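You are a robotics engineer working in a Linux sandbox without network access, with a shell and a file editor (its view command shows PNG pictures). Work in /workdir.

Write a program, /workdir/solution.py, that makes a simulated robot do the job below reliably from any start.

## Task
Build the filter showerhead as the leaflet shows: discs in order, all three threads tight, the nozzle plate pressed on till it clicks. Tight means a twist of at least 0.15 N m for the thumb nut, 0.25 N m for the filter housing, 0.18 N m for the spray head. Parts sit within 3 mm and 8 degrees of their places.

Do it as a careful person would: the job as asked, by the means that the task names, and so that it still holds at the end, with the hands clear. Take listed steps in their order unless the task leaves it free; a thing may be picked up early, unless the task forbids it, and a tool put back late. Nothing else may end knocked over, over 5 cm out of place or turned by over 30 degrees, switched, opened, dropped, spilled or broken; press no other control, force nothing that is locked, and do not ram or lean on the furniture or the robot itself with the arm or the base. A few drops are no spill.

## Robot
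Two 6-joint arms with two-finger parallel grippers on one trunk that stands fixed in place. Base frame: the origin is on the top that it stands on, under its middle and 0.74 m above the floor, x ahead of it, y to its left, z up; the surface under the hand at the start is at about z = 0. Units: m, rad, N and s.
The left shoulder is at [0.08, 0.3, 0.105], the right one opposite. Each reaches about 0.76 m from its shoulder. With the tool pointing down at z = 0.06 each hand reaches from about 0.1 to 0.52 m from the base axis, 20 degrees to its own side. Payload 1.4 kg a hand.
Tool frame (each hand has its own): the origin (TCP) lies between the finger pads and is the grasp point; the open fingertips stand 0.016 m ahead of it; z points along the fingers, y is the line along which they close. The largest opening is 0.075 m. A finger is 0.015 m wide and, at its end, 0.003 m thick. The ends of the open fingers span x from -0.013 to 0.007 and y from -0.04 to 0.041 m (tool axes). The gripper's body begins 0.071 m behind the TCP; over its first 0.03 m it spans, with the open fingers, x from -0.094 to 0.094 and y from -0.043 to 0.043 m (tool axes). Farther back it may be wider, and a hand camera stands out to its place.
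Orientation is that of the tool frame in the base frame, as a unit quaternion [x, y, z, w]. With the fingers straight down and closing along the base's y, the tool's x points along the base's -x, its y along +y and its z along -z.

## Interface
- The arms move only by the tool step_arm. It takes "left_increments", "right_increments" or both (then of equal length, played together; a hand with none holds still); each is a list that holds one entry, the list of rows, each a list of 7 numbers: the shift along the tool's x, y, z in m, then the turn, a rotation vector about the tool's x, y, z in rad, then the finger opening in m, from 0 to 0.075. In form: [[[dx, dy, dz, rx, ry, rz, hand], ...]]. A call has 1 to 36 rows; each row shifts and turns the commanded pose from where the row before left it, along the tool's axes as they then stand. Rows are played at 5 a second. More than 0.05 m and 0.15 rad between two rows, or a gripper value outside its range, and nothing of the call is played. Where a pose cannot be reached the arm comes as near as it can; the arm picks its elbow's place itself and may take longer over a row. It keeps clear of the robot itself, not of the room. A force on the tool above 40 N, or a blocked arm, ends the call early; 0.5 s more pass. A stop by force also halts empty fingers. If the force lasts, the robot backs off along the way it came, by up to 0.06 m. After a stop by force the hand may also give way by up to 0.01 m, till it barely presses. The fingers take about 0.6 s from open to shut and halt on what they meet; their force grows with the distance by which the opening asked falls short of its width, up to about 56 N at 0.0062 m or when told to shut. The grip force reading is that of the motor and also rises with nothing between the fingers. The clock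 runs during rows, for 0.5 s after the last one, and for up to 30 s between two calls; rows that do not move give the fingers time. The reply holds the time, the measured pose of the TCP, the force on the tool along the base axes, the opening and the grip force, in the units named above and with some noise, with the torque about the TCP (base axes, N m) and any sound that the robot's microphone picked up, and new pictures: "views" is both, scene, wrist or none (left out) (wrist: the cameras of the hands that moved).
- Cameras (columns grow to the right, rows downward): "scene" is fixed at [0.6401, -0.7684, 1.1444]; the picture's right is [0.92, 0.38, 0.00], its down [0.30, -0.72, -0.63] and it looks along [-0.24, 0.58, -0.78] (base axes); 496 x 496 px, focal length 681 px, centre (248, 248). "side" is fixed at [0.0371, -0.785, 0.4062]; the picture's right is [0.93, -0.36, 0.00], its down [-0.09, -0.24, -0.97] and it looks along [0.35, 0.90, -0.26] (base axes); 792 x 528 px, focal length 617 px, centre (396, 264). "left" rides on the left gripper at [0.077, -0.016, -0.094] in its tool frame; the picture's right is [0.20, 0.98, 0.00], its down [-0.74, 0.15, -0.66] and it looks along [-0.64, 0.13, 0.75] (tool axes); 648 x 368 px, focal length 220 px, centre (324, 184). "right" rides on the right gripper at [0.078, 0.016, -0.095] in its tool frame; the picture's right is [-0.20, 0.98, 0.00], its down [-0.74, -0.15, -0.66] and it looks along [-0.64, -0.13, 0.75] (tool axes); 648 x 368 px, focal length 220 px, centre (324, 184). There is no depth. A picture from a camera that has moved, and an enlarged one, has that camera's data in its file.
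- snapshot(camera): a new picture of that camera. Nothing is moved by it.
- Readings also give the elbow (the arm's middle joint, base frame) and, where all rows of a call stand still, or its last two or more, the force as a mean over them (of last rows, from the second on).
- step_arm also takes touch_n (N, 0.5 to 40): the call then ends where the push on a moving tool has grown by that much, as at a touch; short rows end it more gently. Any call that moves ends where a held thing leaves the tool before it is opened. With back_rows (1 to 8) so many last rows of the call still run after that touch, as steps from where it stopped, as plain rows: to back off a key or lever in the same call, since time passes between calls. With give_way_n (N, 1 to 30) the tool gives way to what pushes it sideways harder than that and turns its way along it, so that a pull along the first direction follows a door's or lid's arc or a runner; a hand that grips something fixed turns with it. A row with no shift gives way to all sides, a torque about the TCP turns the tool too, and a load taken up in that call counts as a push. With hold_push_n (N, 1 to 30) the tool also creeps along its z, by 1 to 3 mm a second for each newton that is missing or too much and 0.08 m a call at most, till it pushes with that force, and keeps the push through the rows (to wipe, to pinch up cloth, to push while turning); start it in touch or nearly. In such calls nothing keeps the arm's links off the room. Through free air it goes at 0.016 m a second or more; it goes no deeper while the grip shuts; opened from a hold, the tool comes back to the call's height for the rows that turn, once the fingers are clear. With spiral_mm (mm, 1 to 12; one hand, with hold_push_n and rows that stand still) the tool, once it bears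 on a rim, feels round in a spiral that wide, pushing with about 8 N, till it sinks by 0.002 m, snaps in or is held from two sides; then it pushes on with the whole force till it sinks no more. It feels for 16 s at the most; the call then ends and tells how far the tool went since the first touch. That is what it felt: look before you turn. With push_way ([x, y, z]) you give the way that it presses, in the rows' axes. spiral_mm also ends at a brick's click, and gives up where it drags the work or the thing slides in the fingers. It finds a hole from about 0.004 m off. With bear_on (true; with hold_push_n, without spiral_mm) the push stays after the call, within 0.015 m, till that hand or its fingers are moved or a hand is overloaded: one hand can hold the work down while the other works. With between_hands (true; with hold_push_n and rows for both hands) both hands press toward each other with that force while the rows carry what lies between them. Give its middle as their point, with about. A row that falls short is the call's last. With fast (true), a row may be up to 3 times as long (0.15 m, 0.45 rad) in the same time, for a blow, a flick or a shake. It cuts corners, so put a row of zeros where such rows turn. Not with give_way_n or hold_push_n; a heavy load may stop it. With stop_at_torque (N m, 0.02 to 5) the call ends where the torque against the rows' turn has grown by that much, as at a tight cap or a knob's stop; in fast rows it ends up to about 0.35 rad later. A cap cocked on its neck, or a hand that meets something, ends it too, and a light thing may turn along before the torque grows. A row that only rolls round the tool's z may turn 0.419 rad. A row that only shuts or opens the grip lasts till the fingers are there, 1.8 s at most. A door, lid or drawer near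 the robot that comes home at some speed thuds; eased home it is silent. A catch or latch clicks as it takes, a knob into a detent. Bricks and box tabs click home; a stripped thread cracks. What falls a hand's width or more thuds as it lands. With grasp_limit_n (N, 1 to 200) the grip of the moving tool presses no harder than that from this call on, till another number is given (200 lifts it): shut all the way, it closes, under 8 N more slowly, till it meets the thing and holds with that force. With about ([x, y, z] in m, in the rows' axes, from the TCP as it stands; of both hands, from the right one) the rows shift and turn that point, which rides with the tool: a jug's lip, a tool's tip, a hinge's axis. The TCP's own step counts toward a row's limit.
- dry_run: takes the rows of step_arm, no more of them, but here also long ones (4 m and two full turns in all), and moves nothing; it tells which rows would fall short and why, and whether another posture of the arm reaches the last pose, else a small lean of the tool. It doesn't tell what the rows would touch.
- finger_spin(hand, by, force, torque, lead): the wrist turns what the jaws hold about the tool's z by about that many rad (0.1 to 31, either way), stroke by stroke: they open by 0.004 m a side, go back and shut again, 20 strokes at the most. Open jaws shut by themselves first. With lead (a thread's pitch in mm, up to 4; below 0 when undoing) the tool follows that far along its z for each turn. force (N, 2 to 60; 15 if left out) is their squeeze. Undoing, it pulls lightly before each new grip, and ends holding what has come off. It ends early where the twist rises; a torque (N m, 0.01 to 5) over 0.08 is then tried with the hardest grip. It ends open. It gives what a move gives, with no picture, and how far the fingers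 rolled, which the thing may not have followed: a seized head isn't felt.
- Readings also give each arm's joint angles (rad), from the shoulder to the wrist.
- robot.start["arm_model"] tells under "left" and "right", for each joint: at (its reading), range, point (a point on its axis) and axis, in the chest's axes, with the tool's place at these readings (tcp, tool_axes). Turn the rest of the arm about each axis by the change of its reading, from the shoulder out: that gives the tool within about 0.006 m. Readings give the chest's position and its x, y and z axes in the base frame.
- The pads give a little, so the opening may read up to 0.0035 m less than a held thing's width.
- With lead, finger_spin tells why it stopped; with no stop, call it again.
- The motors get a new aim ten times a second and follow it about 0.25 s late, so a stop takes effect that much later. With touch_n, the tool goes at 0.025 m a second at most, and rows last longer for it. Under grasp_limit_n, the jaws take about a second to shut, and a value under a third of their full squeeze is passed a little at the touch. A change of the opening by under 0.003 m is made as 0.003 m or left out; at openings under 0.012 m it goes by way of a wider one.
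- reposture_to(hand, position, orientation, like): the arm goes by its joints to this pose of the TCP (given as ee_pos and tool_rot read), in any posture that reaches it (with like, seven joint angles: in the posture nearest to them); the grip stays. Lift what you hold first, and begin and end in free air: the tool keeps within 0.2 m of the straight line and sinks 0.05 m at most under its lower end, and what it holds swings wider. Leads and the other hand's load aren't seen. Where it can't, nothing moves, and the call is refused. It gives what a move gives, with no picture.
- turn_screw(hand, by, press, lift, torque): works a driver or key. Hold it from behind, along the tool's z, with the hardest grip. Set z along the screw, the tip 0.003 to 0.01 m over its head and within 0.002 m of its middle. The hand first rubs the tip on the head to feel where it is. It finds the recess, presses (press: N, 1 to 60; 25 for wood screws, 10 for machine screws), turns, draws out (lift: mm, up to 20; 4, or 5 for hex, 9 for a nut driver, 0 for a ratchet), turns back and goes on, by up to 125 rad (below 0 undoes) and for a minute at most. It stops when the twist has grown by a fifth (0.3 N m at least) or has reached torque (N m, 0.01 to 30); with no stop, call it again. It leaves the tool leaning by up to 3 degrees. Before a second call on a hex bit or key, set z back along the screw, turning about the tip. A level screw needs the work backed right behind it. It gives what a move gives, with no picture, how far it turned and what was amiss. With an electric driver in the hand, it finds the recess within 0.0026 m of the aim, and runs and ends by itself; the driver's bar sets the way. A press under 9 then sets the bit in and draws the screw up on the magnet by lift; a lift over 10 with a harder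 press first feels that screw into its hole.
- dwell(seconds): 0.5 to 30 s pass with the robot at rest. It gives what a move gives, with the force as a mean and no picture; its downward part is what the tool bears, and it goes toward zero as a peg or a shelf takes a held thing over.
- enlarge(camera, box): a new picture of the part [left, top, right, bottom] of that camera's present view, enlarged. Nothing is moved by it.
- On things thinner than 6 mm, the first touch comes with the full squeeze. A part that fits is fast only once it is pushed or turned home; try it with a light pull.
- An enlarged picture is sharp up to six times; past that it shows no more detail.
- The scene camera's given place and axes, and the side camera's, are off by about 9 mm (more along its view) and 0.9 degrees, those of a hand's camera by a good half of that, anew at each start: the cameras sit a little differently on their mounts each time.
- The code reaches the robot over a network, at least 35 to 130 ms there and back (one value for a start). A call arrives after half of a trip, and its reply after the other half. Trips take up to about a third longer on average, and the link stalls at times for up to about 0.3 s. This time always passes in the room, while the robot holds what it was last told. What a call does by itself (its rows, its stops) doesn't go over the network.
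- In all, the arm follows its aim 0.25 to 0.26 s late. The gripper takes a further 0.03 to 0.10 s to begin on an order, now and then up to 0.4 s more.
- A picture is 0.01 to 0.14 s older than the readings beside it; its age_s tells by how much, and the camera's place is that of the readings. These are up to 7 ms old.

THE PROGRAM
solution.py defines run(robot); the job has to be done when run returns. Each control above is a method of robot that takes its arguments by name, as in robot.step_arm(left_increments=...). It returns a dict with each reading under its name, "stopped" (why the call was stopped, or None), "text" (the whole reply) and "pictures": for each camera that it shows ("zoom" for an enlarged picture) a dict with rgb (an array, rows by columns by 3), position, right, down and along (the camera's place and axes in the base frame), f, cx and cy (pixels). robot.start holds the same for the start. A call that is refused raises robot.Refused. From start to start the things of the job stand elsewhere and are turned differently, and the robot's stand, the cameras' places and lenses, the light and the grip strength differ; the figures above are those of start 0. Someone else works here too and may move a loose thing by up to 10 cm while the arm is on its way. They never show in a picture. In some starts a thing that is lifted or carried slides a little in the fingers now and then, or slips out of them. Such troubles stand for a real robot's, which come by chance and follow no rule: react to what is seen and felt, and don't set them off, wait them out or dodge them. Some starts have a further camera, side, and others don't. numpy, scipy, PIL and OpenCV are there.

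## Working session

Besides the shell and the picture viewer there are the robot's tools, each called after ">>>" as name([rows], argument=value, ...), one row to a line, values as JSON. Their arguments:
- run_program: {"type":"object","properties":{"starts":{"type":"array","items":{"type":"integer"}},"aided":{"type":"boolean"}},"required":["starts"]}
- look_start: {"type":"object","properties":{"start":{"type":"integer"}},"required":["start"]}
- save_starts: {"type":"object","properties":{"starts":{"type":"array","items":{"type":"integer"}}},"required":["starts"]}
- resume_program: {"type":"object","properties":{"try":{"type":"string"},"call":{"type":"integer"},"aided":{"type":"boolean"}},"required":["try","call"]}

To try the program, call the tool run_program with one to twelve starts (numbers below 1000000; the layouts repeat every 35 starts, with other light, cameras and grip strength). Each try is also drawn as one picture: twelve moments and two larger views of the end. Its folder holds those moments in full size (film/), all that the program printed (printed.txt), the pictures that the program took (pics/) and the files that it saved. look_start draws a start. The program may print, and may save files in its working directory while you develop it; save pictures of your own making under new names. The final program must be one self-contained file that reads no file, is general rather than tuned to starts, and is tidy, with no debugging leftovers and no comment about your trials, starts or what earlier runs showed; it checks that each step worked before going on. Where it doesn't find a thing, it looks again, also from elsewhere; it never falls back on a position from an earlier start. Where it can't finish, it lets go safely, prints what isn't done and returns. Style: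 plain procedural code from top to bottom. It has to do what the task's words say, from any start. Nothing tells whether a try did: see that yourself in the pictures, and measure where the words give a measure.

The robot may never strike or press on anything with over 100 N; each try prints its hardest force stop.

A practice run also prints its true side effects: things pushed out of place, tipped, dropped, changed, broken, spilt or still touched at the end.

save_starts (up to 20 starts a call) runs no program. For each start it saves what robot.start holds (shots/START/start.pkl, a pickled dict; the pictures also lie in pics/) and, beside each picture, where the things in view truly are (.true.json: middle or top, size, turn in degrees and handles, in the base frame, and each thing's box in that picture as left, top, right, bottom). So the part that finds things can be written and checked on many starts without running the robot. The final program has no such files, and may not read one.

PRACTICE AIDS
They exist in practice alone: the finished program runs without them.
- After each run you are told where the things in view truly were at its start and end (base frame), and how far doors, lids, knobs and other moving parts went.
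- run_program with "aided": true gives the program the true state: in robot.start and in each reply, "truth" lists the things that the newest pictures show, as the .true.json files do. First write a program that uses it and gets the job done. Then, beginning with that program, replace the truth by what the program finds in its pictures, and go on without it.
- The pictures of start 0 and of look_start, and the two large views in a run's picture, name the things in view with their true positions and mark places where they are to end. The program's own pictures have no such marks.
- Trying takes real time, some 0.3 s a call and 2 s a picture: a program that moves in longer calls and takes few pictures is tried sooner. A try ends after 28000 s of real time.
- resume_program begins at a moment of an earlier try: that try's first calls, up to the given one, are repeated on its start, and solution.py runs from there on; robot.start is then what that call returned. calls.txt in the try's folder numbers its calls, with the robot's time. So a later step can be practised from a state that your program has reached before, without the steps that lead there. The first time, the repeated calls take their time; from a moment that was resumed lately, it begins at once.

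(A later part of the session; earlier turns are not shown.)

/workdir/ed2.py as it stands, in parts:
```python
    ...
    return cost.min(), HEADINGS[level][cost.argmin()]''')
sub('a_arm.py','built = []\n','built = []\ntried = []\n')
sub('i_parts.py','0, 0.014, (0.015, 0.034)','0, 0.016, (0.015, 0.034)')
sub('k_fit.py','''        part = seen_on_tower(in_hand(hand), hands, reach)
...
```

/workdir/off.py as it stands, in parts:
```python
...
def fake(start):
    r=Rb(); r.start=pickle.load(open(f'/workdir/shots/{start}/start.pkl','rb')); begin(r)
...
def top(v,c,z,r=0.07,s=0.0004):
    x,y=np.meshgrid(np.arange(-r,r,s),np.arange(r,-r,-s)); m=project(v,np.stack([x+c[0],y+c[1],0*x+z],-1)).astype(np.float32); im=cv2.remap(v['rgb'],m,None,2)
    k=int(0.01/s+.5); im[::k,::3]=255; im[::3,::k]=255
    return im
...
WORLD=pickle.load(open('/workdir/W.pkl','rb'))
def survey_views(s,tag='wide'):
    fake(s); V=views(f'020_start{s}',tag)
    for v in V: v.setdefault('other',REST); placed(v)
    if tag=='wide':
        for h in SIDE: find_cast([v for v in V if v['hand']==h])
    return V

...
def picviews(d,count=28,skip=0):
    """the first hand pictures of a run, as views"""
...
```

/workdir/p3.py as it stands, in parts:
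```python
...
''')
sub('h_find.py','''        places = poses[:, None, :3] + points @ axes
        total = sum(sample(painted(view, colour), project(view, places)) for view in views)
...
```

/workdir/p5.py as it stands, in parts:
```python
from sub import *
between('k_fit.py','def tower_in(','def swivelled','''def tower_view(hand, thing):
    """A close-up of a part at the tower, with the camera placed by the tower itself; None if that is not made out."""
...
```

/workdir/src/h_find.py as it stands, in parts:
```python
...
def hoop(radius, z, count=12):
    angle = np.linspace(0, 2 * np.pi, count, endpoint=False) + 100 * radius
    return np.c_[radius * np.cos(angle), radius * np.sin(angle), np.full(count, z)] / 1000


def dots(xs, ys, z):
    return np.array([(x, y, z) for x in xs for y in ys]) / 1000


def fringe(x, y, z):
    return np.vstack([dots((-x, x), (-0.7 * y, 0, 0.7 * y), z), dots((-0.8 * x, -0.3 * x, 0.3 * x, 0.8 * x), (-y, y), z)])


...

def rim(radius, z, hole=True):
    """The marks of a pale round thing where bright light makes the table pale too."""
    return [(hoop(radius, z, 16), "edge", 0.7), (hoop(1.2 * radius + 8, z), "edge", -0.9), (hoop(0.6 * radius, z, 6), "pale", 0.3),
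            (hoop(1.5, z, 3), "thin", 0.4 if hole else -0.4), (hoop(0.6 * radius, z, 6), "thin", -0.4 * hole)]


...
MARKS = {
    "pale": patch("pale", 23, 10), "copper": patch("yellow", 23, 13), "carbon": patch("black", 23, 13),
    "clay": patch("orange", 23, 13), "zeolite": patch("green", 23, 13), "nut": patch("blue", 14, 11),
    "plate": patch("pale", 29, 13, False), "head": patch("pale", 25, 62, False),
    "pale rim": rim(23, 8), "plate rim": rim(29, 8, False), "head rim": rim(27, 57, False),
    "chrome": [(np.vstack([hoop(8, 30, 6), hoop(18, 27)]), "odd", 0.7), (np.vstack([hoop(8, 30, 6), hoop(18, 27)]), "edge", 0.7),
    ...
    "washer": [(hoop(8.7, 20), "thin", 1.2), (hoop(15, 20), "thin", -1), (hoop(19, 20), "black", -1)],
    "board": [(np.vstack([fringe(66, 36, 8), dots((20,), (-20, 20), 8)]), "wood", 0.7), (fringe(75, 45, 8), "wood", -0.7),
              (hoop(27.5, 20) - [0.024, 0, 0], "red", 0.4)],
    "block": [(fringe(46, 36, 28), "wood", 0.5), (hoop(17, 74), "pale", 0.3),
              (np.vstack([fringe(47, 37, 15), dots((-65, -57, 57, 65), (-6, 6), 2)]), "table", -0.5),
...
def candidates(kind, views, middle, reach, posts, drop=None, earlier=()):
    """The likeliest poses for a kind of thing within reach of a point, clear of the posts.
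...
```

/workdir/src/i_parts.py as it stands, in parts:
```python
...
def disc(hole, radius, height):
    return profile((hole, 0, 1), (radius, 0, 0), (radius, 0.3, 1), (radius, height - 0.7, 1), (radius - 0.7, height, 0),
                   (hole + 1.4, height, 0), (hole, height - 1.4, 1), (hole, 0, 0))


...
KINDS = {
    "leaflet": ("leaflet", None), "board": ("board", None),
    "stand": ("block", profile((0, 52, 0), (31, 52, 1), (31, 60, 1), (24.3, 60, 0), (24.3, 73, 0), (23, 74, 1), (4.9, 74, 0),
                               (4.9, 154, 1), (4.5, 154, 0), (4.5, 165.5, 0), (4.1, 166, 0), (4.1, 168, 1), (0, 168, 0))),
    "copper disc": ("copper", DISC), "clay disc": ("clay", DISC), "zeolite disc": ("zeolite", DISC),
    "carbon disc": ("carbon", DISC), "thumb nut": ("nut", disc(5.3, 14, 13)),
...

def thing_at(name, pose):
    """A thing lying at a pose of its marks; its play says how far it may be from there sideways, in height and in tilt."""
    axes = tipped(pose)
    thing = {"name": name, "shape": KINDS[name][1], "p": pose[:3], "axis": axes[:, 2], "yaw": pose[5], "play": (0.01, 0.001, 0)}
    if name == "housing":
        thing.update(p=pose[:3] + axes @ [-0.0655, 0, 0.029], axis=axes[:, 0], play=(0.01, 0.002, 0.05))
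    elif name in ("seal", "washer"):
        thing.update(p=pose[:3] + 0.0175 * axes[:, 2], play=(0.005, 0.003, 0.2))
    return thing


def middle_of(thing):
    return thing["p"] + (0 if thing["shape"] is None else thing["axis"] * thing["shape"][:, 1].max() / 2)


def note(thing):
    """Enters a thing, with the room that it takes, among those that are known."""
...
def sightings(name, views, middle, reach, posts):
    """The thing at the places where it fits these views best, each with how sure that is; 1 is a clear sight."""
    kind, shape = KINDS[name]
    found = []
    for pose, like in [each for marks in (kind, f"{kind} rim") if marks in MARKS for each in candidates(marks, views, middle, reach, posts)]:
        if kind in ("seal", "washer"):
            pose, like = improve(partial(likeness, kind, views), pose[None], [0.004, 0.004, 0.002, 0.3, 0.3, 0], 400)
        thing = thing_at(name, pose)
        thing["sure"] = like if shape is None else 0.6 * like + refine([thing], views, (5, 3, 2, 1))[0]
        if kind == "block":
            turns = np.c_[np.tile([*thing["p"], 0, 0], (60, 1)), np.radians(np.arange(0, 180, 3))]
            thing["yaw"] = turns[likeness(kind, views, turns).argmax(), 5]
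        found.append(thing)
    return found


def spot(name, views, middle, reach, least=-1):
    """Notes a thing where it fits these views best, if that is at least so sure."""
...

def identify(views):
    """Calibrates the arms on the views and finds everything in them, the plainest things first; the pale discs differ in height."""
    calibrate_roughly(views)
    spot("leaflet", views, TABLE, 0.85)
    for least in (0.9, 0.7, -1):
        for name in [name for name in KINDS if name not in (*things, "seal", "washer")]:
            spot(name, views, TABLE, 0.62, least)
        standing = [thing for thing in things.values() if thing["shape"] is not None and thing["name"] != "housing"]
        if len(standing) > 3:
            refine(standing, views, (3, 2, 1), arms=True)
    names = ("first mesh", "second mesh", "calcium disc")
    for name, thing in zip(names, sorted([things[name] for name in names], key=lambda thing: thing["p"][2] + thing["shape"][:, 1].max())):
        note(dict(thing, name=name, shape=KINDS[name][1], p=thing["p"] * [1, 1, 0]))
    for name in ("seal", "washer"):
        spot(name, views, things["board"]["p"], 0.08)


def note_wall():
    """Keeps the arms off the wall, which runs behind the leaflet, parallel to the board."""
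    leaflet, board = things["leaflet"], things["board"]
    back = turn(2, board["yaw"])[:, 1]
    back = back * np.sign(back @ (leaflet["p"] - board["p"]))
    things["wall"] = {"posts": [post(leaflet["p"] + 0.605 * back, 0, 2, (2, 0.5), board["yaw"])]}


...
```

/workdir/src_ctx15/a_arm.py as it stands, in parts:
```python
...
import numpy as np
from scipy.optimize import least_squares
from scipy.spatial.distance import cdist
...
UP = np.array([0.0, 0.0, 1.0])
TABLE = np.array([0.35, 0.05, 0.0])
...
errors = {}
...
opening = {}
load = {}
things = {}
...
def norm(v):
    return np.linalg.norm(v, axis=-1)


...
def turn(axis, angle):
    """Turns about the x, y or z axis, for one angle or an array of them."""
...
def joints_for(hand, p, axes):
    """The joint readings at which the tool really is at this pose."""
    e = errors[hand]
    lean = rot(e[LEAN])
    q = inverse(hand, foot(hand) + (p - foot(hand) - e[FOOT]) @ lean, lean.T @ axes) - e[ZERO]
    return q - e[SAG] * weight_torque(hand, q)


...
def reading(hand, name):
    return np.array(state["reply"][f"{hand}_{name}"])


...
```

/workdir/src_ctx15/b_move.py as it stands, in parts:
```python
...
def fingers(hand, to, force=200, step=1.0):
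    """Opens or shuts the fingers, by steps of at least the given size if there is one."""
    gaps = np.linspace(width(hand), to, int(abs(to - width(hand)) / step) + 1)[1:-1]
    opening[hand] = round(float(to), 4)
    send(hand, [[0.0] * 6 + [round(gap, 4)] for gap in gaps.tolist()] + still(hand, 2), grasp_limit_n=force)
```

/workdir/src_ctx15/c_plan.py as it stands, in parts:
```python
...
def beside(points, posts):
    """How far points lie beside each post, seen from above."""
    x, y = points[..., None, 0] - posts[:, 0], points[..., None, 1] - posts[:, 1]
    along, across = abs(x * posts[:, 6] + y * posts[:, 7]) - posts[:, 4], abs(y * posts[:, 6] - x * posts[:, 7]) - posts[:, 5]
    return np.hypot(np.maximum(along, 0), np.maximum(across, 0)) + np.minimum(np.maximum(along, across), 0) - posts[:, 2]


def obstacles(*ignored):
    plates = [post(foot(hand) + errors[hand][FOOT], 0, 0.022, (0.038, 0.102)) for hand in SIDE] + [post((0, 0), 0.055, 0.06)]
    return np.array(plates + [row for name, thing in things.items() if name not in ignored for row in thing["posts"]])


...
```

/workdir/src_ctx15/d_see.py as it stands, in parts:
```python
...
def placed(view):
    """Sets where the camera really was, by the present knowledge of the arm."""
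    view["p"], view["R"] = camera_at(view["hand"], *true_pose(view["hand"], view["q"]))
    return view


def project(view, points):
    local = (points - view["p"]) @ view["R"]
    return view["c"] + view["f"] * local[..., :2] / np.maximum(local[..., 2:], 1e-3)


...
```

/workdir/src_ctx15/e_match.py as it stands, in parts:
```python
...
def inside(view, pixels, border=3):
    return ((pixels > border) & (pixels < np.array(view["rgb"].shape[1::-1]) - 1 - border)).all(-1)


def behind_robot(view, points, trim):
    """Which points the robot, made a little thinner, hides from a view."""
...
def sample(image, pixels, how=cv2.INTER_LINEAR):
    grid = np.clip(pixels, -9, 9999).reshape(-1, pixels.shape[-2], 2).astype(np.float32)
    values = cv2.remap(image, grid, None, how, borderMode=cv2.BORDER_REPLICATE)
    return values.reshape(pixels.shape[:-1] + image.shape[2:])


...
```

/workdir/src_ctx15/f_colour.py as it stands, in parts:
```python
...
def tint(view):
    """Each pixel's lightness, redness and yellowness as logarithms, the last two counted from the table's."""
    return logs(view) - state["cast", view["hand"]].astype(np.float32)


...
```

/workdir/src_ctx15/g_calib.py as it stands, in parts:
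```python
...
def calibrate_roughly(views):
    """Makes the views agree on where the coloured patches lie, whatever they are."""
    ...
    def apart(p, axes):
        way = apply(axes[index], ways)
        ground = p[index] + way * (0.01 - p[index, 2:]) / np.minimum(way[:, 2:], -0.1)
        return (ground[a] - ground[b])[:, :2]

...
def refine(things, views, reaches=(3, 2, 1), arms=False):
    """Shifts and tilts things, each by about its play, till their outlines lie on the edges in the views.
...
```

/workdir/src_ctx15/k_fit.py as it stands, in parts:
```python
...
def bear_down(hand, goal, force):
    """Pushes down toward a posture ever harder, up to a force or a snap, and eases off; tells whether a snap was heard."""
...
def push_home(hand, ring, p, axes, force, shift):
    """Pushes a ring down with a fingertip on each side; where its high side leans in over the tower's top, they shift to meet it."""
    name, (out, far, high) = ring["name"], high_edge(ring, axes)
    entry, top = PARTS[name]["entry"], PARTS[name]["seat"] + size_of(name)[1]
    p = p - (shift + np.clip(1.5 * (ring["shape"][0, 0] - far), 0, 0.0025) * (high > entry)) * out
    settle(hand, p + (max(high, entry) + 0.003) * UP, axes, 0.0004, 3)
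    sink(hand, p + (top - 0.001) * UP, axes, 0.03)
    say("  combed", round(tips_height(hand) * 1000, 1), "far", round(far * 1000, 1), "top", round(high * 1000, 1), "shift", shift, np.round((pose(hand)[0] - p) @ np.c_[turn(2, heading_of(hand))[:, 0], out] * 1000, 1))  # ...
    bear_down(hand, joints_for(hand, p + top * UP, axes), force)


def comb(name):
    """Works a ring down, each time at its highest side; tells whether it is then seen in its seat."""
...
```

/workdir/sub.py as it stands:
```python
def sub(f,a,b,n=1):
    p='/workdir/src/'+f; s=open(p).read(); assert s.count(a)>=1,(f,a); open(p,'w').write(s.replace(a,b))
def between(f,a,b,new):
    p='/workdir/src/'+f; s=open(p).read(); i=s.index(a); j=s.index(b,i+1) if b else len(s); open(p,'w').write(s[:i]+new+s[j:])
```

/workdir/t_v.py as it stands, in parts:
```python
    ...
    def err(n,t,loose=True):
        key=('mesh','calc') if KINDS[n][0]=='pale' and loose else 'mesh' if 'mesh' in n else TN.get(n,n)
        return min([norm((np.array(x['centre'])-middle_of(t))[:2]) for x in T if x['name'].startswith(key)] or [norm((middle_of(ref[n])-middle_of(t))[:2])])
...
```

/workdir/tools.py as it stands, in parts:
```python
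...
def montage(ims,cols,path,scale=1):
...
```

View /workdir/m.png

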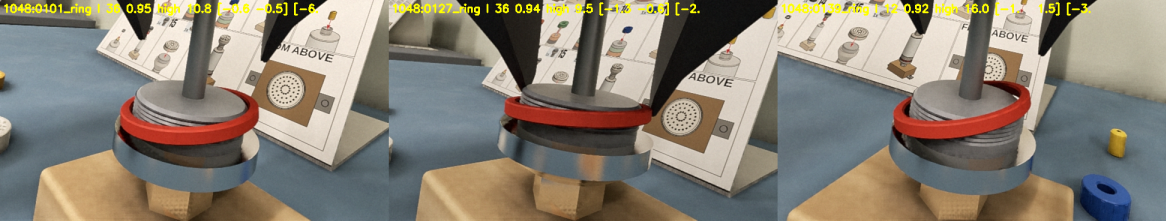

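```bash
cd /workdir && grep -h "pushed" runs/08*/log.txt runs/079*/log.txt | awk '{print $NF}' | sort -n | uniq -c | tail -12; grep -n -B14 -A22 "TROUBLE the housing is not seen" runs/083_start1048/log.txt | cut -c1-170; grep -n -A60 "checkpoint washer" runs/083_start1019/log.txt | cut -c1-170 | tail -42; cat a.txt b.txt
```

```text
      1 40.3
      1 40.5
      1 41.4
      1 41.5
      4 41.8
      2 42.0
      1 42.6
      2 42.9
      2 44.4
      1 45.2
      1 46.4
      1 56.9
183-  stroke -93.0 0.02 156.5 157.8 0.0261
184-  stroke -92.0 -0.04 156.0 157.0 0.0248
185-  stroke -93.0 -0.01 155.4 157.0 0.0248
186-STOP 1056 stopped in row 14 (left hand): the torque grew by the amount asked; the commanded pose is now the measured one
187-  twists [0.17 0.17 0.15 0.17 0.24 0.21 0.22 0.17 0.22 0.49 0.25]
188-  stroke -27.0 0.25 155.0 155.8 0.0248
189-  tower 1076 right 0.69 [ -0.5   0.1 155.4] [-0.   1.3] [0.6 0.9 0.2]
190-== checkpoint thumb nut call 1077 t 1619.5 cpu 155 MB 528 wall 25404
191-housing right 0.25 shift (inf,)
192-  take [66.  0.] [547. -48.  28.] [-0.15 -0.99 -0.  ]
193-  look 1080 housing 0.44 [-2.6  2.2  1.7] [-0.14 -0.99  0.01]
194-  look 1083 housing 0.41 [-0.2 -0.6  2.1] [-0.13 -0.99 -0.01]
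195-  at [-0.3  0.2  0.6]
196-  grip n1091 F [-0.5  0.2  0.4] w 0.0572 g 59.4
197:TROUBLE the housing is not seen in the fingers
198-  TRUE housing [311 201 225] tilt 0 yaw -108.0 size [0.058, 0.058, 0.131]
199-  sighted 1.19 [ 424. -200.]
200-  sighted 0.54 [311. -65.]
201-  sighted 0.54 [ 311. -102.]
202-  found 0.46 [ 425. -202.   30.] [-0.01 -1.    0.02]
203-housing right 0.13 shift (inf,)
204-  take [66.  0.] [ 426. -136.   29.] [-0.01 -1.    0.02]
205-  look 1130 housing 0.53 [0.2 2.6 5.5] [-0.01 -1.   -0.01]
206-  look 1132 housing 0.57 [-0.6  1.1 -1.2] [-0.01 -1.   -0.01]
207-  at [-0.1 -0.8  0.3]
208-  grip n1140 F [-1.1  0.5  1.3] w 0.0563 g 59.8
209-  tower 1147 right 0.43 [ -0.6  -0.2 165. ] [ 0.1 -0.4] [1.5 1.4 0.2]
210-  off [-0.6 -0.2  2. ] [ 0.1 -0.4]
211-  sunk [ -1.4  -1.9 151.4] n1159 F [ 0.8 -0.9 -0.1] w 0.0563 g 60.4
212-  landed [-2.  -3.6 75.2] n1168 F [ -6.9 -15.4   6.5] w 0.0563 g 60.3
213-  screw right [ 78.  66. 131.   6.]
214-  stroke 6.0 0.06 70.7 68.7 0.0574
215-  stroke 6.0 0.05 70.1 75.6 0.0569
216-  stroke 6.0 0.06 69.6 68.8 0.0571
217-  stroke 6.0 -0.02 69.0 63.6 0.0572
218-  stroke 6.0 0.05 68.5 64.7 0.0567
219-  stroke 6.0 0.08 67.9 71.0 0.0574
254-  tower 1134 right 0.57 [ -0.5   1.5 209.8] [ 1.  -0.4] [-2.5 -0.7  0.1]
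255-  tower 1135 left 0.62 [ -1.    1.1 210. ] [-0.5  1.1] [-3.1  0.8 -0. ]
256-  off [-1.   1.2  0.9] [ 0.9 -0.4]
257-  sunk [ -0.   -0.5 194.5] n1146 F [ 0.7  1.1 -0.1] w 0.0568 g 60.0
258-  landed [  0.1   1.1 188.1] n1156 F [3.  1.  0.4] w 0.0568 g 59.6
259-  screw right [ 50.  36.  91. -24.]
260-  stroke -23.0 0.02 188.0 189.0 0.0571
261-  stroke -24.0 0.09 187.5 187.7 0.0568
262-  stroke -24.0 0.09 187.0 187.1 0.0564
263-  stroke -24.0 0.06 186.5 184.2 0.0564
264-  stroke -24.0 0.05 186.0 187.4 0.0564
265-  stroke -23.0 0.08 185.5 186.4 0.0568
266-  stroke -23.0 0.0 185.0 188.9 0.0568
267-  stroke -24.0 -0.0 184.4 185.5 0.0568
268-  stroke -23.0 0.03 183.9 184.1 0.0571
269-STOP 1237 stopped in row 14 (right hand): the torque grew by the amount asked; the commanded pose is now the measured one
270-  twists [0.1  0.24 0.25 0.32 0.28 0.29 0.41 0.4 ]
271-  stroke 32.0 0.4 183.4 184.4 0.0571
272-  tower 1254 right 0.60 [ -0.9  -0.1 185.9] [-1.1 -0.2] [-1.1 -0.6 -0.1]
273-  TRUE spray head [410 -50 214] tilt 0 yaw 10.0 size [0.058, 0.058, 0.062]
274-  tower 1258 right 0.58 [ -0.8  -0.1 185.9] [-0.9 -0.2] [-1.2 -0.4 -0.1]
275-  screw right [ 50.  36.  91. -24.]
276-STOP 1267 stopped in row 2 (right hand): the torque grew by the amount asked; the commanded pose is now the measured one
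277-  twists [0.03 0.06 0.14 0.24 0.21 0.23 0.26 0.24 0.32 0.31 0.34 0.44]
278-  stroke 82.0 0.44 185.9 186.5 0.0561
279-  tower 1288 right 0.58 [  1.2   1.  184.1] [ 1.4 -0.1] [-1.  -0.6 -0.1]
280-== checkpoint spray head call 1289 t 2004.9 cpu 154 MB 505 wall 26046
281-nozzle plate right 0.02 shift (inf,)
282-  take [42. 78.] [ 237. -155.    0.] [0. 0. 1.]
283-  look 1292 nozzle plate 0.92 [-0.6  0.2  1.2] [0. 0. 1.]
284-  look 1295 nozzle plate 0.94 [0.2 0.  0.1] [0. 0. 1.]
285-  at [-0.4  0.4 -0.5]
286-  grip n1304 F [ 0.2 -0.5  1. ] w 0.0568 g 14.4
287-  tower 1310 right 0.63 [  1.3  -1.1 251.4] [0.4 0.5] [-1.5  0.1 -0.2]
288-  tower 1311 left 0.52 [  1.6  -1.3 251.5] [0.7 0.4] [-1.5  0.  -0.2]
289-  off [ 1.4 -1.1 -1.6] [0.5 0.6]
290-  sunk [ -0.5   0.5 239.4] n1320 F [1.  0.1 0.1] w 0.0568 g 14.4
291-  TEXT 1345 heard: snap
292-  pushed 18 [250.8, 249.7, 249.0, 248.2, 247.3, 244.3] n1345 F [-1.1 -1.3 17.3] w 0.0 g 46.4
293-  tower 1350 right 0.35 [ -0.1  -0.4 237.6] [-0.4 -0.4] [2.3 1.3 0.2]
294-  tower 1353 left 0.60 [  0.2  -0.5 236.5] [ 0.6 -0.6] [-0.4  0.4 -0.1]
295-== checkpoint nozzle plate call 1354 t 2090.6 cpu 157 MB 505 wall 26123
```

```bash
cd /workdir && grep -h "pushed" runs/08*/log.txt runs/07[789]*/log.txt | grep -v " w 0.0 \| w 0.000" | awk '{printf "%d %s\n", $NF/3, ($(NF-2)>0.03?"seal":"washer")}' | sort -n | uniq -c; sleep 420; cat a.txt b.txt
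```

```text
     79 0 seal
     32 0 washer
      6 1 seal
      1 18 seal
83/1039 79s  board#3 0.60/0.38 WRONG[carbon disc 257] carbon#3 0.00/0.48 WRONG[calcium disc 246] calciu#1 1.01/1.02 housin#2 0.85/0.77 washer#1 0.64/0.58
83/1019 65s 
83/1017 97s  stand#3 0.64/0.45 calciu#2 0.79/0.63 housin#2 0.87/0.74
82/1028 68s  board#3 0.46/0.35
82/1024 73s  board#3 0.67/0.45 WRONG[first mesh 181] WRONG[calcium disc 368]
83/1048 66s 
83/1025 68s  housin#1 0.94/0.85
83/1018 73s  nozzle#1 0.99/0.80
82/1039 65s  carbon#3 0.57/0.36 first #1 0.98/0.83 second#1 0.94/0.83 calciu#1 1.03/0.94
82/1026 66s 
82/1022 68s  WRONG[board 44] board#3 0.48/0.59
```

```bash
cd /workdir && cat > t_x.py <<'E'
from off import *
ims=[]
for a in sys.argv[1:]:
    d,n=a.split(':'); V=picviews(d,16); s,er,_,_,_,th,*_=pickle.load(open(f'runs/{d}/ck_survey.pkl','rb')); errors.update(er)
    for v in V: placed(v)
    n=[k for k in th if k.startswith(n)][0]; t=th[n]; z=0.008 if n=='board' else t['shape'][:,1].max(); p=np.r_[t['p'][:2],z]; r=0.1 if n=='board' else 0.05
    print(d,n,np.round(p*1000),np.degrees(t['yaw']).round(),t['sure'])
    vs=sorted([v for v in V if inside(v,project(v,np.array([p])),10).all()],key=lambda v:norm(v['p']-p))[:6]
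    for v in vs:
        pts=p*[1,1,0]+(MARKS['board'][0][0]@turn(2,t['yaw']).T if n=='board' else hoop(15,z*1000))
        print('   ',v['hand'],np.median(sample(tint(v),project(v,pts)[None])[0],0).round(2))
    row=[top(v,p,p[2],r,r/120)[:240,:240] for v in vs]
    ims+=row+[np.zeros_like(row[0])]*(6-len(row))
montage(ims,6,'m.png',1)
E
python t_x.py 083_start1039:carbon 082_start1022:board 082_start1028:board 083_start1039:board; cat a.txt b.txt | wc -l
```

```text
083_start1039 carbon disc [ 11. 498.  13.] 0.0 0.5862443534136708
    left [4.66 0.19 0.09]
    left [4.79 0.19 0.09]
082_start1022 board [ 299. -188.    8.] 270.0 0.8191041
    right [5.26 0.26 0.31]
    right [5.18 0.25 0.3 ]
    right [5.28 0.24 0.25]
    right [5.21 0.25 0.28]
    right [5.26 0.25 0.3 ]
    right [5.17 0.27 0.33]
082_start1028 board [ 357. -239.    8.] 269.0 0.36429274
    right [5.26 0.18 0.24]
    right [5.23 0.18 0.23]
    right [5.2  0.18 0.22]
    right [5.09 0.18 0.19]
    right [5.23 0.19 0.24]
    right [5.17 0.17 0.2 ]
083_start1039 board [191.  20.   8.] 270.0 0.82542735
    left [5.14 0.23 0.29]
    right [5.19 0.24 0.3 ]
    left [4.04 0.17 0.19]
    right [4.17 0.2  0.19]
    left [5.24 0.23 0.29]
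    right [5.25 0.25 0.32]
11
```

View /workdir/m.png

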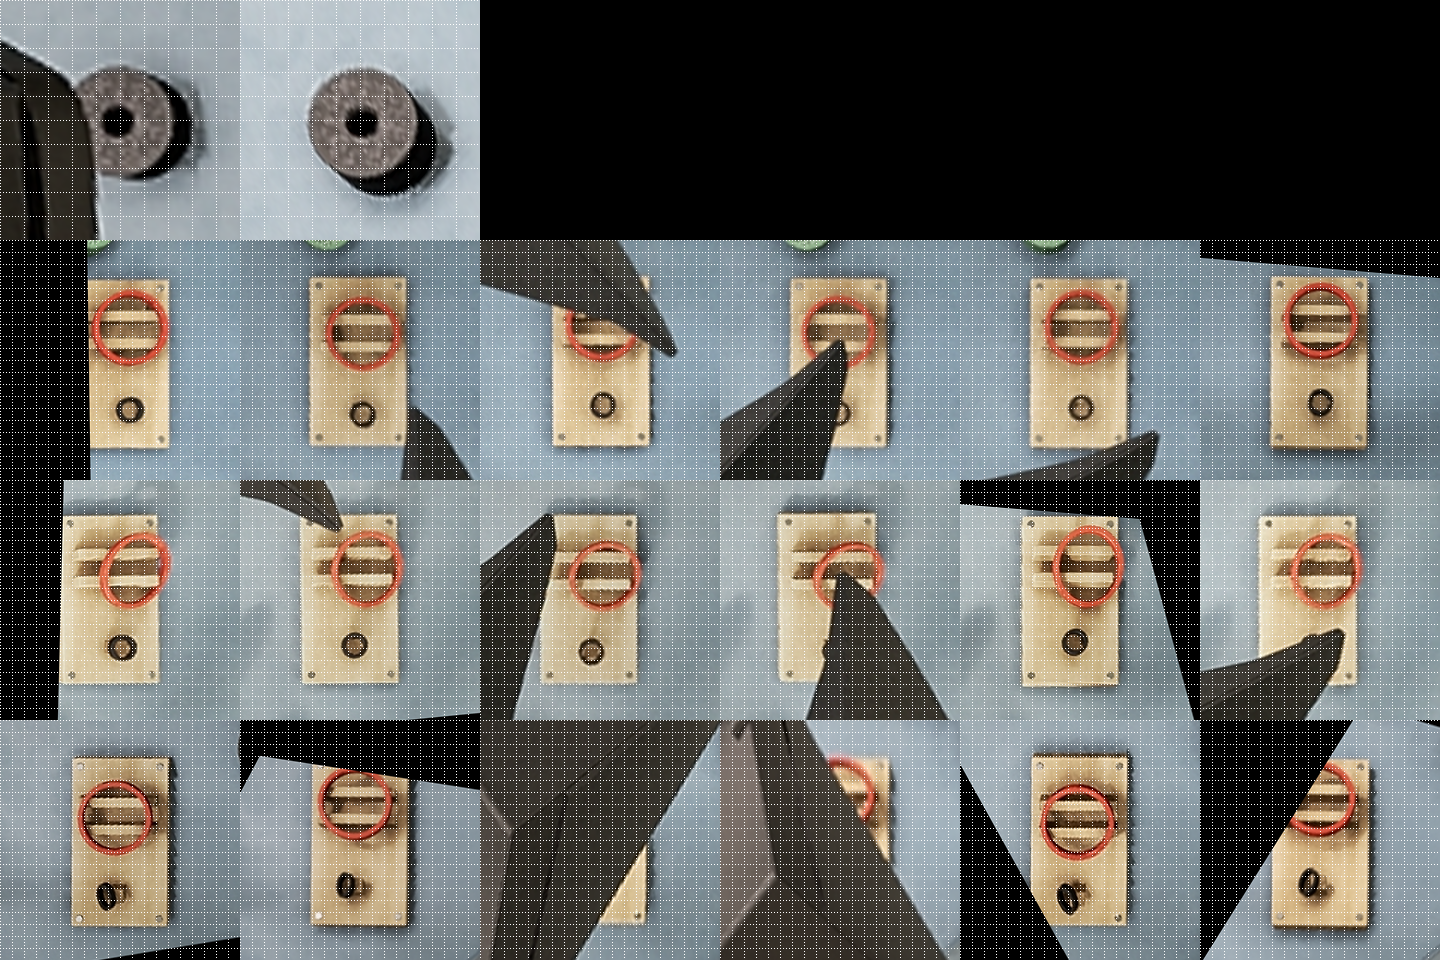

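```bash
cd /workdir && pkill -f t_v.py; cat a.txt b.txt | tail -n +12; cat > t_y.py <<'E'
from off import *
from t_s import survey_views
fake(0); OUT={}
N=['copper disc','clay disc','zeolite disc','carbon disc','calcium disc','first mesh','second mesh']
for d in sys.argv[1:]:
    d=d.split('/')[-1]
    try: V,th=survey_views(d)
    except Exception as e: print(d,'skip'); continue
    T=WORLD[int(d.split('start')[1])%35]; TT=[tint(v) for v in V]; row={}
    for n in N:
        t=th[n]; tr=min(T,key=lambda x:norm((np.array(x['centre'])-t['p'])[:2]))
        if norm((np.array(tr['centre'])-t['p'])[:2])>0.03: continue
        S=[]
        for v,tt in zip(V,TT):
            a,b=project(v,t['p']+hoop(15,10)),project(v,t['p']+hoop(38,0))
            if inside(v,a).all() and not behind_robot(v,t['p']+hoop(30,0),0).any():
                S.append(np.r_[np.median(sample(tt,a[None])[0],0),np.median(sample(tt,b[None])[0],0)])
        row[tr['name']+n[:1]*('mesh' in tr['name'])]=np.array(S)
    OUT[d]=row
pickle.dump(OUT,open('tops.pkl','wb'))
E
timeout 570 python t_y.py runs/08* runs/07[2789]*; python - <<'E'
import pickle,numpy as np
O=pickle.load(open('/workdir/tops.pkl','rb')); np.set_printoptions(precision=2,suppress=True,linewidth=200)
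for d,r in O.items():
    f={k:np.median(s[:,:3]-s[:,3:],0) for k,s in r.items() if len(s)}
    print(d[1:3]+'/'+d[9:],' '.join(f"{k[:4]} {f[k][0]:5.2f}" for k in sorted(f) if k[:4] in('carb','calc','mesh')),min(len(s) for s in r.values()))
for n in ('copp','clay','zeol','carb','calc','mesh'):
    A=np.array([np.median(s[:,:3]-s[:,3:],0) for r in O.values() for k,s in r.items() if k.startswith(n) and len(s)])
    B=np.array([np.median(s[:,:3],0) for r in O.values() for k,s in r.items() if k.startswith(n) and len(s)])
    print(n,len(A),A.mean(0),A.std(0),A.min(0),A.max(0),'abs',B.mean(0),B.std(0))
E
```

```text
82/1022 68s  WRONG[board 44] board#3 0.48/0.59
80/27 calc  0.43 carb -0.97 mesh  0.27 mesh  0.19 3
80/28 calc  0.50 carb -1.03 mesh  0.23 mesh  0.23 5
80/30 calc  0.36 carb -0.97 mesh  0.19 mesh  0.17 4
80/31 calc  0.49 carb -0.76 mesh  0.24 mesh  0.19 3
80/32 calc  0.38 carb -0.97 mesh  0.15 mesh  0.21 1
80/34 calc  0.47 carb -0.97 mesh  0.29 mesh  0.26 5
81/1029 calc  0.55 carb -0.99 mesh  0.29 mesh  0.27 3
81/1031 calc  0.45 carb -1.01 mesh  0.24 mesh  0.23 7
81/1035 calc  0.53 carb -0.91 mesh  0.22 mesh  0.26 6
81/1037 calc  0.41 carb -0.91 mesh  0.20 mesh  0.19 5
81/1038 calc  0.56 carb -0.99 mesh  0.29 mesh  0.19 4
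81/1040 calc  0.46 carb -0.92 mesh  0.22 mesh  0.24 4
82/1018 calc  0.39 carb -1.03 mesh  0.15 mesh  0.22 3
82/1022 calc  0.45 carb -0.97 mesh  0.17 mesh  0.24 4
82/1024 calc  0.48 carb -1.07 mesh  0.24 mesh  0.20 6
82/1026 calc  0.56 carb -1.08 mesh  0.19 mesh  0.20 4
82/1028 calc  0.46 carb -1.04 mesh  0.20 mesh  0.20 6
82/1039 calc  0.40 carb -0.58 mesh  0.14 mesh  0.17 1
83/1017 carb -0.96 mesh  0.23 3
83/1018 calc  0.39 carb -1.02 mesh  0.17 mesh  0.23 3
83/1019 calc  0.55 carb -0.95 mesh  0.23 mesh  0.22 3
83/1025 calc  0.55 carb -0.84 mesh  0.25 mesh  0.21 4
83/1039 calc  0.39 carb -0.52 mesh  0.15 mesh  0.18 1
83/1048 calc  0.57 carb -0.88 mesh  0.21 mesh  0.20 1
72/43 calc  0.38 carb -0.87 mesh  0.24 mesh  0.23 6
72/45 calc  0.65 carb -0.80 mesh  0.26 mesh  0.29 4
72/48 calc  0.53 carb -1.04 mesh  0.23 mesh  0.29 5
72/55 calc  0.59 carb -0.88 mesh  0.25 mesh  0.29 6
72/59 calc  0.48 carb -0.65 mesh  0.26 mesh  0.21 1
72/68 calc  0.53 carb -0.83 mesh  0.22 mesh  0.19 1
77/44 calc  0.42 carb -1.06 mesh  0.22 mesh  0.18 5
77/45 calc  0.65 carb -0.81 mesh  0.23 mesh  0.28 4
77/46 calc  0.51 carb -1.02 mesh  0.16 mesh  0.17 5
77/47 calc  0.58 carb -0.95 mesh  0.30 mesh  0.19 6
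77/48 calc  0.52 carb -0.99 mesh  0.24 mesh  0.30 5
77/59 calc  0.48 carb -0.64 mesh  0.25 mesh  0.20 1
78/14 calc  0.57 carb -0.93 mesh  0.23 mesh  0.21 3
78/16 calc  0.40 carb -1.19 mesh  0.17 mesh  0.30 7
78/17 calc  0.48 carb -0.95 mesh  0.20 mesh  0.24 4
78/18 calc  0.51 carb -0.99 mesh  0.21 mesh  0.24 5
78/22 calc  0.48 carb -1.00 mesh  0.21 mesh  0.22 6
78/29 calc  0.41 carb -0.83 mesh  0.21 mesh  0.20 5
79/15 calc  0.35 carb -0.94 mesh  0.17 mesh  0.15 5
79/19 calc  0.40 carb -1.03 mesh  0.27 mesh  0.28 5
79/21 calc  0.40 carb -1.02 mesh  0.17 mesh  0.21 5
79/23 calc  0.48 carb -0.91 mesh  0.23 mesh  0.16 4
79/25 calc  0.43 carb -0.91 mesh  0.30 mesh  0.25 4
79/26 calc  0.71 carb -0.87 mesh  0.24 mesh  0.30 5
copp 48 [0.08 0.29 0.71] [0.05 0.03 0.06] [0.01 0.22 0.57] [0.27 0.37 0.82] abs [5.01 0.31 0.72] [0.1  0.03 0.06]
clay 48 [-0.04  0.54  0.53] [0.04 0.06 0.04] [-0.13  0.38  0.41] [0.15 0.63 0.58] abs [4.9  0.56 0.53] [0.12 0.06 0.04]
zeol 48 [ 0.19 -0.02  0.27] [0.05 0.02 0.03] [ 0.12 -0.05  0.2 ] [0.42 0.01 0.34] abs [ 5.08 -0.01  0.27] [0.14 0.02 0.03]
carb 48 [-0.93  0.18  0.11] [0.13 0.02 0.02] [-1.19  0.13  0.06] [-0.52  0.21  0.14] abs [3.99 0.2  0.12] [0.23 0.01 0.02]
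calc 47 [0.48 0.14 0.1 ] [0.08 0.02 0.02] [0.35 0.1  0.07] [0.71 0.19 0.15] abs [5.43 0.16 0.11] [0.07 0.02 0.02]
mesh 95 [0.22 0.15 0.1 ] [0.04 0.02 0.01] [0.14 0.1  0.05] [0.3  0.18 0.13] abs [5.16 0.16 0.1 ] [0.11 0.01 0.01]
```

```bash
cd /workdir && cat > t_b.py <<'E'
from off import *
from t_s import survey_views
fake(0)
seal=(hoop(27.5, 20) - [0.024, 0, 0], "red", 0.4)
inner=np.vstack([fringe(64, 34, 8), dots((20,), (-20, 20), 8)])
area=(np.vstack([hoop(20,20),hoop(27,20),hoop(34,20)]) - [0.024, 0, 0], "red", 2)
VAR={'old':MARKS['board'],
 'b':[(inner,'wood',0.5),(fringe(77,47,8),'wood',-0.5),(inner,'table',-0.5),(fringe(77,47,8),'table',0.5),area],
 'c':[(inner,'wood',0.4),(fringe(77,47,8),'wood',-0.4),(inner,'table',-0.5),(fringe(77,47,8),'table',0.4),(fringe(70,40,8),'edge',0.3),area]}
for d in sys.argv[1:]:
    d=d.split('/')[-1]; V,th=survey_views(d); things.clear(); things['leaflet']=th['leaflet']; out=''
    for k,m in VAR.items():
        MARKS['block']=m
        F=candidates('block',V,TABLE,0.62,obstacles())
        ok=[norm((p[:3]-th['board']['p'])[:2])<0.02 and np.cos(p[5]-th['board']['yaw'])>0.95 for p,s in F]
        out+=f" {k} {max([s for (p,s),o in zip(F,ok) if o],default=0):.2f}/{max([s for (p,s),o in zip(F,ok) if not o],default=0):.2f} r{ok.index(True) if True in ok else -1}"
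    print(d[1:3]+'/'+d[9:],out,np.round((middle_of(th['seal'])-th['board']['p'])@turn(2,th['board']['yaw'])*1000),flush=True)
E
export OMP_NUM_THREADS=1 OPENBLAS_NUM_THREADS=1; timeout 560 python t_b.py runs/083* runs/081* runs/079* > a.txt & timeout 560 python t_b.py runs/082* runs/080* runs/078* > b.txt; wait; cat a.txt b.txt
```

```text
83/1017  old 0.72/0.45 r1 b 1.23/0.92 r0 c 1.36/1.05 r0 [-24.  -0.  19.]
83/1018  old 0.86/0.54 r0 b 1.77/1.46 r0 c 1.87/1.41 r0 [-25.   0.  19.]
83/1019  old 0.84/0.56 r2 b 1.72/1.29 r0 c 1.81/1.45 r0 [-24.  -0.  20.]
83/1025  old 0.82/0.59 r0 b 1.73/1.39 r0 c 1.84/1.44 r0 [-24.  -1.  20.]
83/1039  old 0.84/0.54 r2 b 1.65/1.32 r0 c 1.75/1.22 r0 [-25.  -1.  19.]
83/1048  old 0.85/0.57 r0 b 1.80/1.48 r0 c 1.90/1.52 r0 [-24.  -2.  19.]
81/1029  old 0.86/0.58 r0 b 1.75/1.32 r0 c 1.85/1.40 r0 [-24.  -1.  19.]
81/1031  old 0.83/0.57 r0 b 1.68/1.38 r0 c 1.80/1.46 r0 [-24.  -0.  19.]
81/1035  old 0.84/0.57 r0 b 1.71/1.29 r0 c 1.79/1.43 r0 [-24.  -0.  20.]
81/1037  old 0.75/0.52 r0 b 1.61/1.21 r0 c 1.70/1.25 r0 [-23.  -1.  19.]
81/1038  old 0.81/0.57 r0 b 1.82/1.43 r0 c 1.92/1.48 r0 [-24.  -1.  20.]
81/1040  old 0.82/0.54 r0 b 1.64/1.40 r0 c 1.75/1.35 r0 [-24.  -0.  19.]
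79/15  old 0.87/0.59 r0 b 1.77/1.38 r0 c 1.87/1.51 r0 [-24.  -0.  19.]
79/19  old 0.78/0.56 r1 b 1.77/1.47 r0 c 1.89/1.57 r0 [-23.  -1.  21.]
79/21  old 0.75/0.54 r0 b 1.58/1.21 r0 c 1.67/1.23 r0 [-24.  -1.  20.]
79/23  old 0.82/0.54 r0 b 1.71/1.29 r0 c 1.80/1.32 r0 [-24.  -1.  19.]
79/25  old 0.77/0.51 r0 b 1.47/1.23 r0 c 1.61/1.37 r0 [-24.   0.  20.]
79/26  old 0.65/0.47 r0 b 1.72/1.44 r0 c 1.84/1.54 r0 [-25.  -3.  20.]
82/1018  old 0.85/0.55 r0 b 1.77/1.33 r0 c 1.86/1.42 r0 [-25.  -0.  19.]
82/1022  old 0.86/0.59 r0 b 1.73/1.36 r0 c 1.81/1.42 r0 [-23.  -0.  19.]
82/1024  old 0.69/0.52 r1 b 1.72/1.35 r0 c 1.83/1.49 r0 [-20.   4.  20.]
82/1026  old 0.83/0.56 r0 b 1.77/1.42 r0 c 1.87/1.41 r0 [-24.   1.  21.]
82/1028  old 0.44/0.38 r0 b 1.27/1.04 r0 c 1.36/1.03 r0 [-23.   2.  18.]
82/1039  old 0.43/0.32 r0 b 1.15/0.98 r0 c 1.26/1.07 r0 [-22.  -1.  20.]
80/27  old 0.81/0.56 r3 b 1.76/1.42 r0 c 1.85/1.47 r0 [-23.  -1.  20.]
80/28  old 0.87/0.57 r0 b 1.76/1.47 r0 c 1.86/1.48 r0 [-24.   1.  19.]
80/30  old 0.87/0.59 r0 b 1.75/1.44 r0 c 1.82/1.51 r0 [-25.  -1.  20.]
80/31  old 0.83/0.57 r2 b 1.67/1.34 r0 c 1.75/1.39 r0 [-24.  -1.  19.]
80/32  old 0.77/0.56 r0 b 1.80/1.38 r0 c 1.89/1.51 r0 [-21.   2.  19.]
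80/34  old 0.88/0.60 r0 b 1.76/1.45 r0 c 1.87/1.40 r0 [-24.  -0.  19.]
78/14  old 0.84/0.56 r0 b 1.68/1.21 r0 c 1.76/1.29 r0 [-24.  -1.  19.]
78/16  old 0.78/0.53 r0 b 1.51/1.22 r0 c 1.63/1.25 r0 [-24.  -1.  20.]
78/17  old 0.85/0.58 r0 b 1.78/1.45 r0 c 1.87/1.42 r0 [-24.  -0.  20.]
78/18  old 0.86/0.57 r0 b 1.73/1.31 r0 c 1.81/1.34 r0 [-24.  -0.  19.]
78/22  old 0.88/0.58 r0 b 1.77/1.40 r0 c 1.85/1.38 r0 [-23.  -0.  20.]
78/29  old 0.82/0.59 r0 b 1.64/1.30 r0 c 1.74/1.33 r0 [-24.  -1.  19.]
```

```bash
cd /workdir && head -20 src/a_arm.py && cat > ed.py <<'E'
from sub import *
between('h_find.py','    "board": [','    "block": [','''    "board": [(fringe(64, 34, 8), "wood", 0.25), (fringe(77, 47, 8), "wood", -0.25), (fringe(70, 40, 8), "edge", 0.2),
              (fringe(64, 34, 8), "table", -0.3), (fringe(77, 47, 8), "table", 0.25),
              (np.vstack([hoop(radius, 20) for radius in (20, 27, 34)]) - [0.024, 0, 0], "red", 1.2)],
''')
sub('h_find.py','"pale rim": rim(23, 8), ','"pale rim": rim(23, 9), "carbon rim": rim(23, 13)[:2] + rim(23, 13)[3:], ')
sub('h_find.py','"carbon rim": rim(23, 13)[:2] + rim(23, 13)[3:], ','"carbon rim": rim("black", 23, 13), ')
sub('h_find.py','rim(23, 9)','rim("pale", 23, 9)')
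sub('h_find.py',' "plate rim": rim(29, 8, False), "head rim": rim(27, 57, False),','\n    "plate rim": rim("pale", 29, 8, False), "head rim": rim("pale", 27, 57, False),')
sub('h_find.py','def rim(radius, z, hole=True):','def rim(colour, radius, z, hole=True):')
sub('h_find.py','(hoop(0.6 * radius, z, 6), "pale", 0.3),','(hoop(0.6 * radius, z, 6), colour, 0.3),')
sub('h_find.py','The marks of a pale round thing where bright light makes the table pale too.','The marks of a round thing where bright light washes out the colours.')
between('i_parts.py','def identify(','def note_wall','''def contrast(disc, views):
    """How the tint of a disc's top differs from that of the table around it."""
    points = disc["p"] + np.array([hoop(15, 10), hoop(38, 0)])
    tints = [np.median(sample(tint(view), project(view, points)), 1) for view in views
             if inside(view, project(view, points[0])).all() and not behind_robot(view, points[0], 0).any()]
    return np.median([top - around for top, around in tints] or [np.zeros(3)], 0)


def identify(views):
    """Calibrates the arms on the views and finds everything in them, the plainest things first; the discs are then told apart."""
    calibrate_roughly(views)
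    spot("leaflet", views, TABLE, 0.85)
    for least in (0.9, 0.7, -1):
        for name in [name for name in KINDS if name not in (*things, "seal", "washer")]:
            spot(name, views, TABLE, 0.62, least)
        discs = [things[name] for name in TOPS if name in things]
        if len(discs) > 3:
            refine(discs, views, (3, 2, 1), arms=True)
    for name, k in zip(TOPS, linear_sum_assignment(np.sqrt(cdist(list(TOPS.values()), [contrast(disc, views) for disc in discs])))[1]):
        note(dict(discs[k], name=name, shape=KINDS[name][1], p=discs[k]["p"] * [1, 1, 0]))
    for name in ("seal", "washer"):
        spot(name, views, things["board"]["p"], 0.08)


''')
sub('i_parts.py','''

def thing_at(''','''# How much lighter, redder and yellower than the table the top of each disc is.
TOPS = {"copper disc": (0.08, 0.29, 0.71), "clay disc": (-0.04, 0.54, 0.53), "zeolite disc": (0.19, -0.02, 0.27),
        "carbon disc": (-0.85, 0.18, 0.11), "calcium disc": (0.48, 0.14, 0.1), "first mesh": (0.22, 0.15, 0.1), "second mesh": (0.22, 0.15, 0.1)}


def thing_at(''')
sub('a_arm.py','from scipy.optimize import least_squares','from scipy.optimize import least_squares, linear_sum_assignment')
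sub('k_fit.py','''    bear_down(hand, joints_for(hand, p + top * UP, axes), force)
''','''    bear_down(hand, joints_for(hand, p + top * UP, axes), force)
    if reading(hand, "grasp_force") > 10:
        fingers(hand, opening[hand] + 0.004)
''')
sub('k_fit.py','''over the tower's top, they shift to meet it."""''','''over the tower's top, they shift to meet it.

    Fingers that have wedged on the thread are eased open."""''')
E
python ed.py && grep -n -B3 -A6 "^# How much lighter" src/i_parts.py; sed -i "s/key=('mesh','calc') if KINDS\[n\]\[0\]=='pale' and loose/key=('mesh','calc','carb') if KINDS[n][0] in ('pale','carbon') and loose/" t_v.py
L=($(ls -d runs/083* runs/082* runs/081* runs/080* runs/079* runs/078* runs/077* runs/072* | sort -r)); A=(); B=(); for i in ${!L[@]}; do if ((i%2)); then A+=(${L[$i]}); else B+=(${L[$i]}); fi; done
export OMP_NUM_THREADS=1 OPENBLAS_NUM_THREADS=1; nohup python t_v.py ${A[@]} > a.txt 2>&1 &
nohup python t_v.py ${B[@]} > b.txt 2>&1 &
sleep 560; cat a.txt b.txt
```

```text
from functools import partial

import cv2
import numpy as np
from scipy.optimize import least_squares
from scipy.spatial.distance import cdist
from scipy.spatial.transform import Rotation

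SIDE = {"left": 1, "right": -1}
OTHER = {"left": "right", "right": "left"}
UP = np.array([0.0, 0.0, 1.0])
TABLE = np.array([0.35, 0.05, 0.0])
WIDE = 0.075

# The six joints of an arm: their ranges, their stiffness, the lag that friction gives them, and a raised resting posture.
LOW = np.array([-2.1, -0.9, 0.42, -1.536, -1.536, -2.059])
HIGH = np.array([2.1, 2.059, 3.054, 1.536, 1.536, 2.059])
STIFF = np.array([80, 80, 80, 10, 10, 10])
LAG = np.array([0.004, 0.012, 0.012, 0.011, 0.006, 0.006])
REST = np.array([0.0, -0.55, 1.75, 1.3, 0.0, 0.0])
36-                                   (8.4, 131, 0), (7, 129.6, 1), (7, 120, 0), (0, 120, 0))),
37-    "seal": ("seal", band(25, 29.4, 5)), "washer": ("washer", band(7.1, 10.4, 5)),
38-}
39:# How much lighter, redder and yellower than the table the top of each disc is.
40-TOPS = {"copper disc": (0.08, 0.29, 0.71), "clay disc": (-0.04, 0.54, 0.53), "zeolite disc": (0.19, -0.02, 0.27),
41-        "carbon disc": (-0.85, 0.18, 0.11), "calcium disc": (0.48, 0.14, 0.1), "first mesh": (0.22, 0.15, 0.1), "second mesh": (0.22, 0.15, 0.1)}
42-
43-
44-def thing_at(name, pose):
45-    """A thing lying at a pose of its marks; its play says how far it may be from there sideways, in height and in tilt."""
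83/1039 85s  board#2 0.80/0.61 flow l#3 0.70/0.34 housin#2 0.78/0.77 washer#1 0.64/0.56
83/1019 65s 
83/1017 90s  board#2 0.81/0.64 stand#2 0.70/0.56 housin#2 0.85/0.75
82/1028 66s 
82/1024 73s  thumb #3 0.67/0.20 second#2 0.73/0.61
82/1018 71s 
81/1038 65s 
83/1048 67s  spray #2 0.80/0.61
83/1025 69s  housin#1 0.94/0.85
83/1018 67s  nozzle#1 0.99/0.80
82/1039 59s  carbon#1 0.96/0.77
82/1026 62s 
82/1022 64s 
81/1040 64s 
81/1037 65s 
```

```bash
cd /workdir && cat > ed.py <<'E'
from sub import *
sub('i_parts.py','''        if kind == "block":
            turns''','''        if kind == "housing" and beside(thing["p"] + np.outer([0.01, 0.06, 0.11], thing["axis"]), posts).min() < 0.018:
            thing["sure"] -= 0.3
        if kind == "block":
            turns''')
E
python ed.py; sleep 570; cat a.txt b.txt
```

```text
83/1039 85s  board#2 0.80/0.61 flow l#3 0.70/0.34 housin#2 0.78/0.77 washer#1 0.64/0.56
83/1019 65s 
83/1017 90s  board#2 0.81/0.64 stand#2 0.70/0.56 housin#2 0.85/0.75
82/1028 66s 
82/1024 73s  thumb #3 0.67/0.20 second#2 0.73/0.61
82/1018 71s 
81/1038 65s 
81/1035 64s 
81/1029 55s  housin#2 0.83/0.78
80/32 49s  WRONG[carbon disc 707] carbon#1 0.92/0.77 second#3 0.37/0.55
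80/30 52s  WRONG[carbon disc 603] calciu#3 0.38/0.43 nozzle#1 0.97/0.79
80/27 47s 
79/25 95s  board#1 0.91/0.83 spray #3 0.65/0.55
79/21 61s  housin#1 0.96/0.78
79/15 61s 
78/22 76s 
83/1048 67s  spray #2 0.80/0.61
83/1025 69s  housin#1 0.94/0.85
83/1018 67s  nozzle#1 0.99/0.80
82/1039 59s  carbon#1 0.96/0.77
82/1026 62s 
82/1022 64s 
81/1040 64s 
81/1037 65s 
81/1031 61s 
80/34 44s  nozzle#1 0.95/0.75
80/31 43s 
80/28 45s 
79/26 65s  second#2 0.80/0.63
79/23 58s 
79/19 76s  stand#3 0.67/0.61
78/29 66s  nozzle#1 0.93/0.88
78/18 65s  nozzle#1 0.96/0.82
78/16 80s  board#1 0.97/0.78 WRONG[zeolite disc 687] second#3 0.00/0.53 WRONG[calcium disc 392] WRONG[nozzle plate 630] nozzle#2 0.78/0.80
```

```bash
cd /workdir && sleep 520; cat a.txt b.txt | grep -v "^8[123]"; pgrep -f t_v.py
```

```text
80/32 49s  WRONG[carbon disc 707] carbon#1 0.92/0.77 second#3 0.37/0.55
80/30 52s  WRONG[carbon disc 603] calciu#3 0.38/0.43 nozzle#1 0.97/0.79
80/27 47s 
79/25 95s  board#1 0.91/0.83 spray #3 0.65/0.55
79/21 61s  housin#1 0.96/0.78
79/15 61s 
78/22 76s 
78/17 74s 
78/14 75s  housin#2 0.80/0.76
77/48 73s  nozzle#1 0.93/0.79
77/46 64s 
77/44 65s 
72/59 74s 
72/48 72s 
80/34 44s  nozzle#1 0.95/0.75
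80/31 43s 
80/28 45s 
79/26 65s  second#2 0.80/0.63
79/23 58s 
79/19 76s  stand#3 0.67/0.61
78/29 66s  nozzle#1 0.93/0.88
78/18 65s  nozzle#1 0.96/0.82
78/16 80s  board#1 0.97/0.78 WRONG[zeolite disc 687] second#3 0.00/0.53 WRONG[calcium disc 392] WRONG[nozzle plate 630] nozzle#2 0.78/0.80
77/59 74s 
77/47 72s  board#1 0.97/0.80 second#2 0.73/0.54
77/45 87s  second#3 0.72/0.62 nozzle#1 0.91/0.81 housin#1 0.93/0.87
72/68 73s  WRONG[carbon disc 359] second#3 0.35/0.46
72/55 72s 
72/45 85s  nozzle#1 0.96/0.81 housin#1 0.94/0.88 washer#1 0.76/0.59
15454
```

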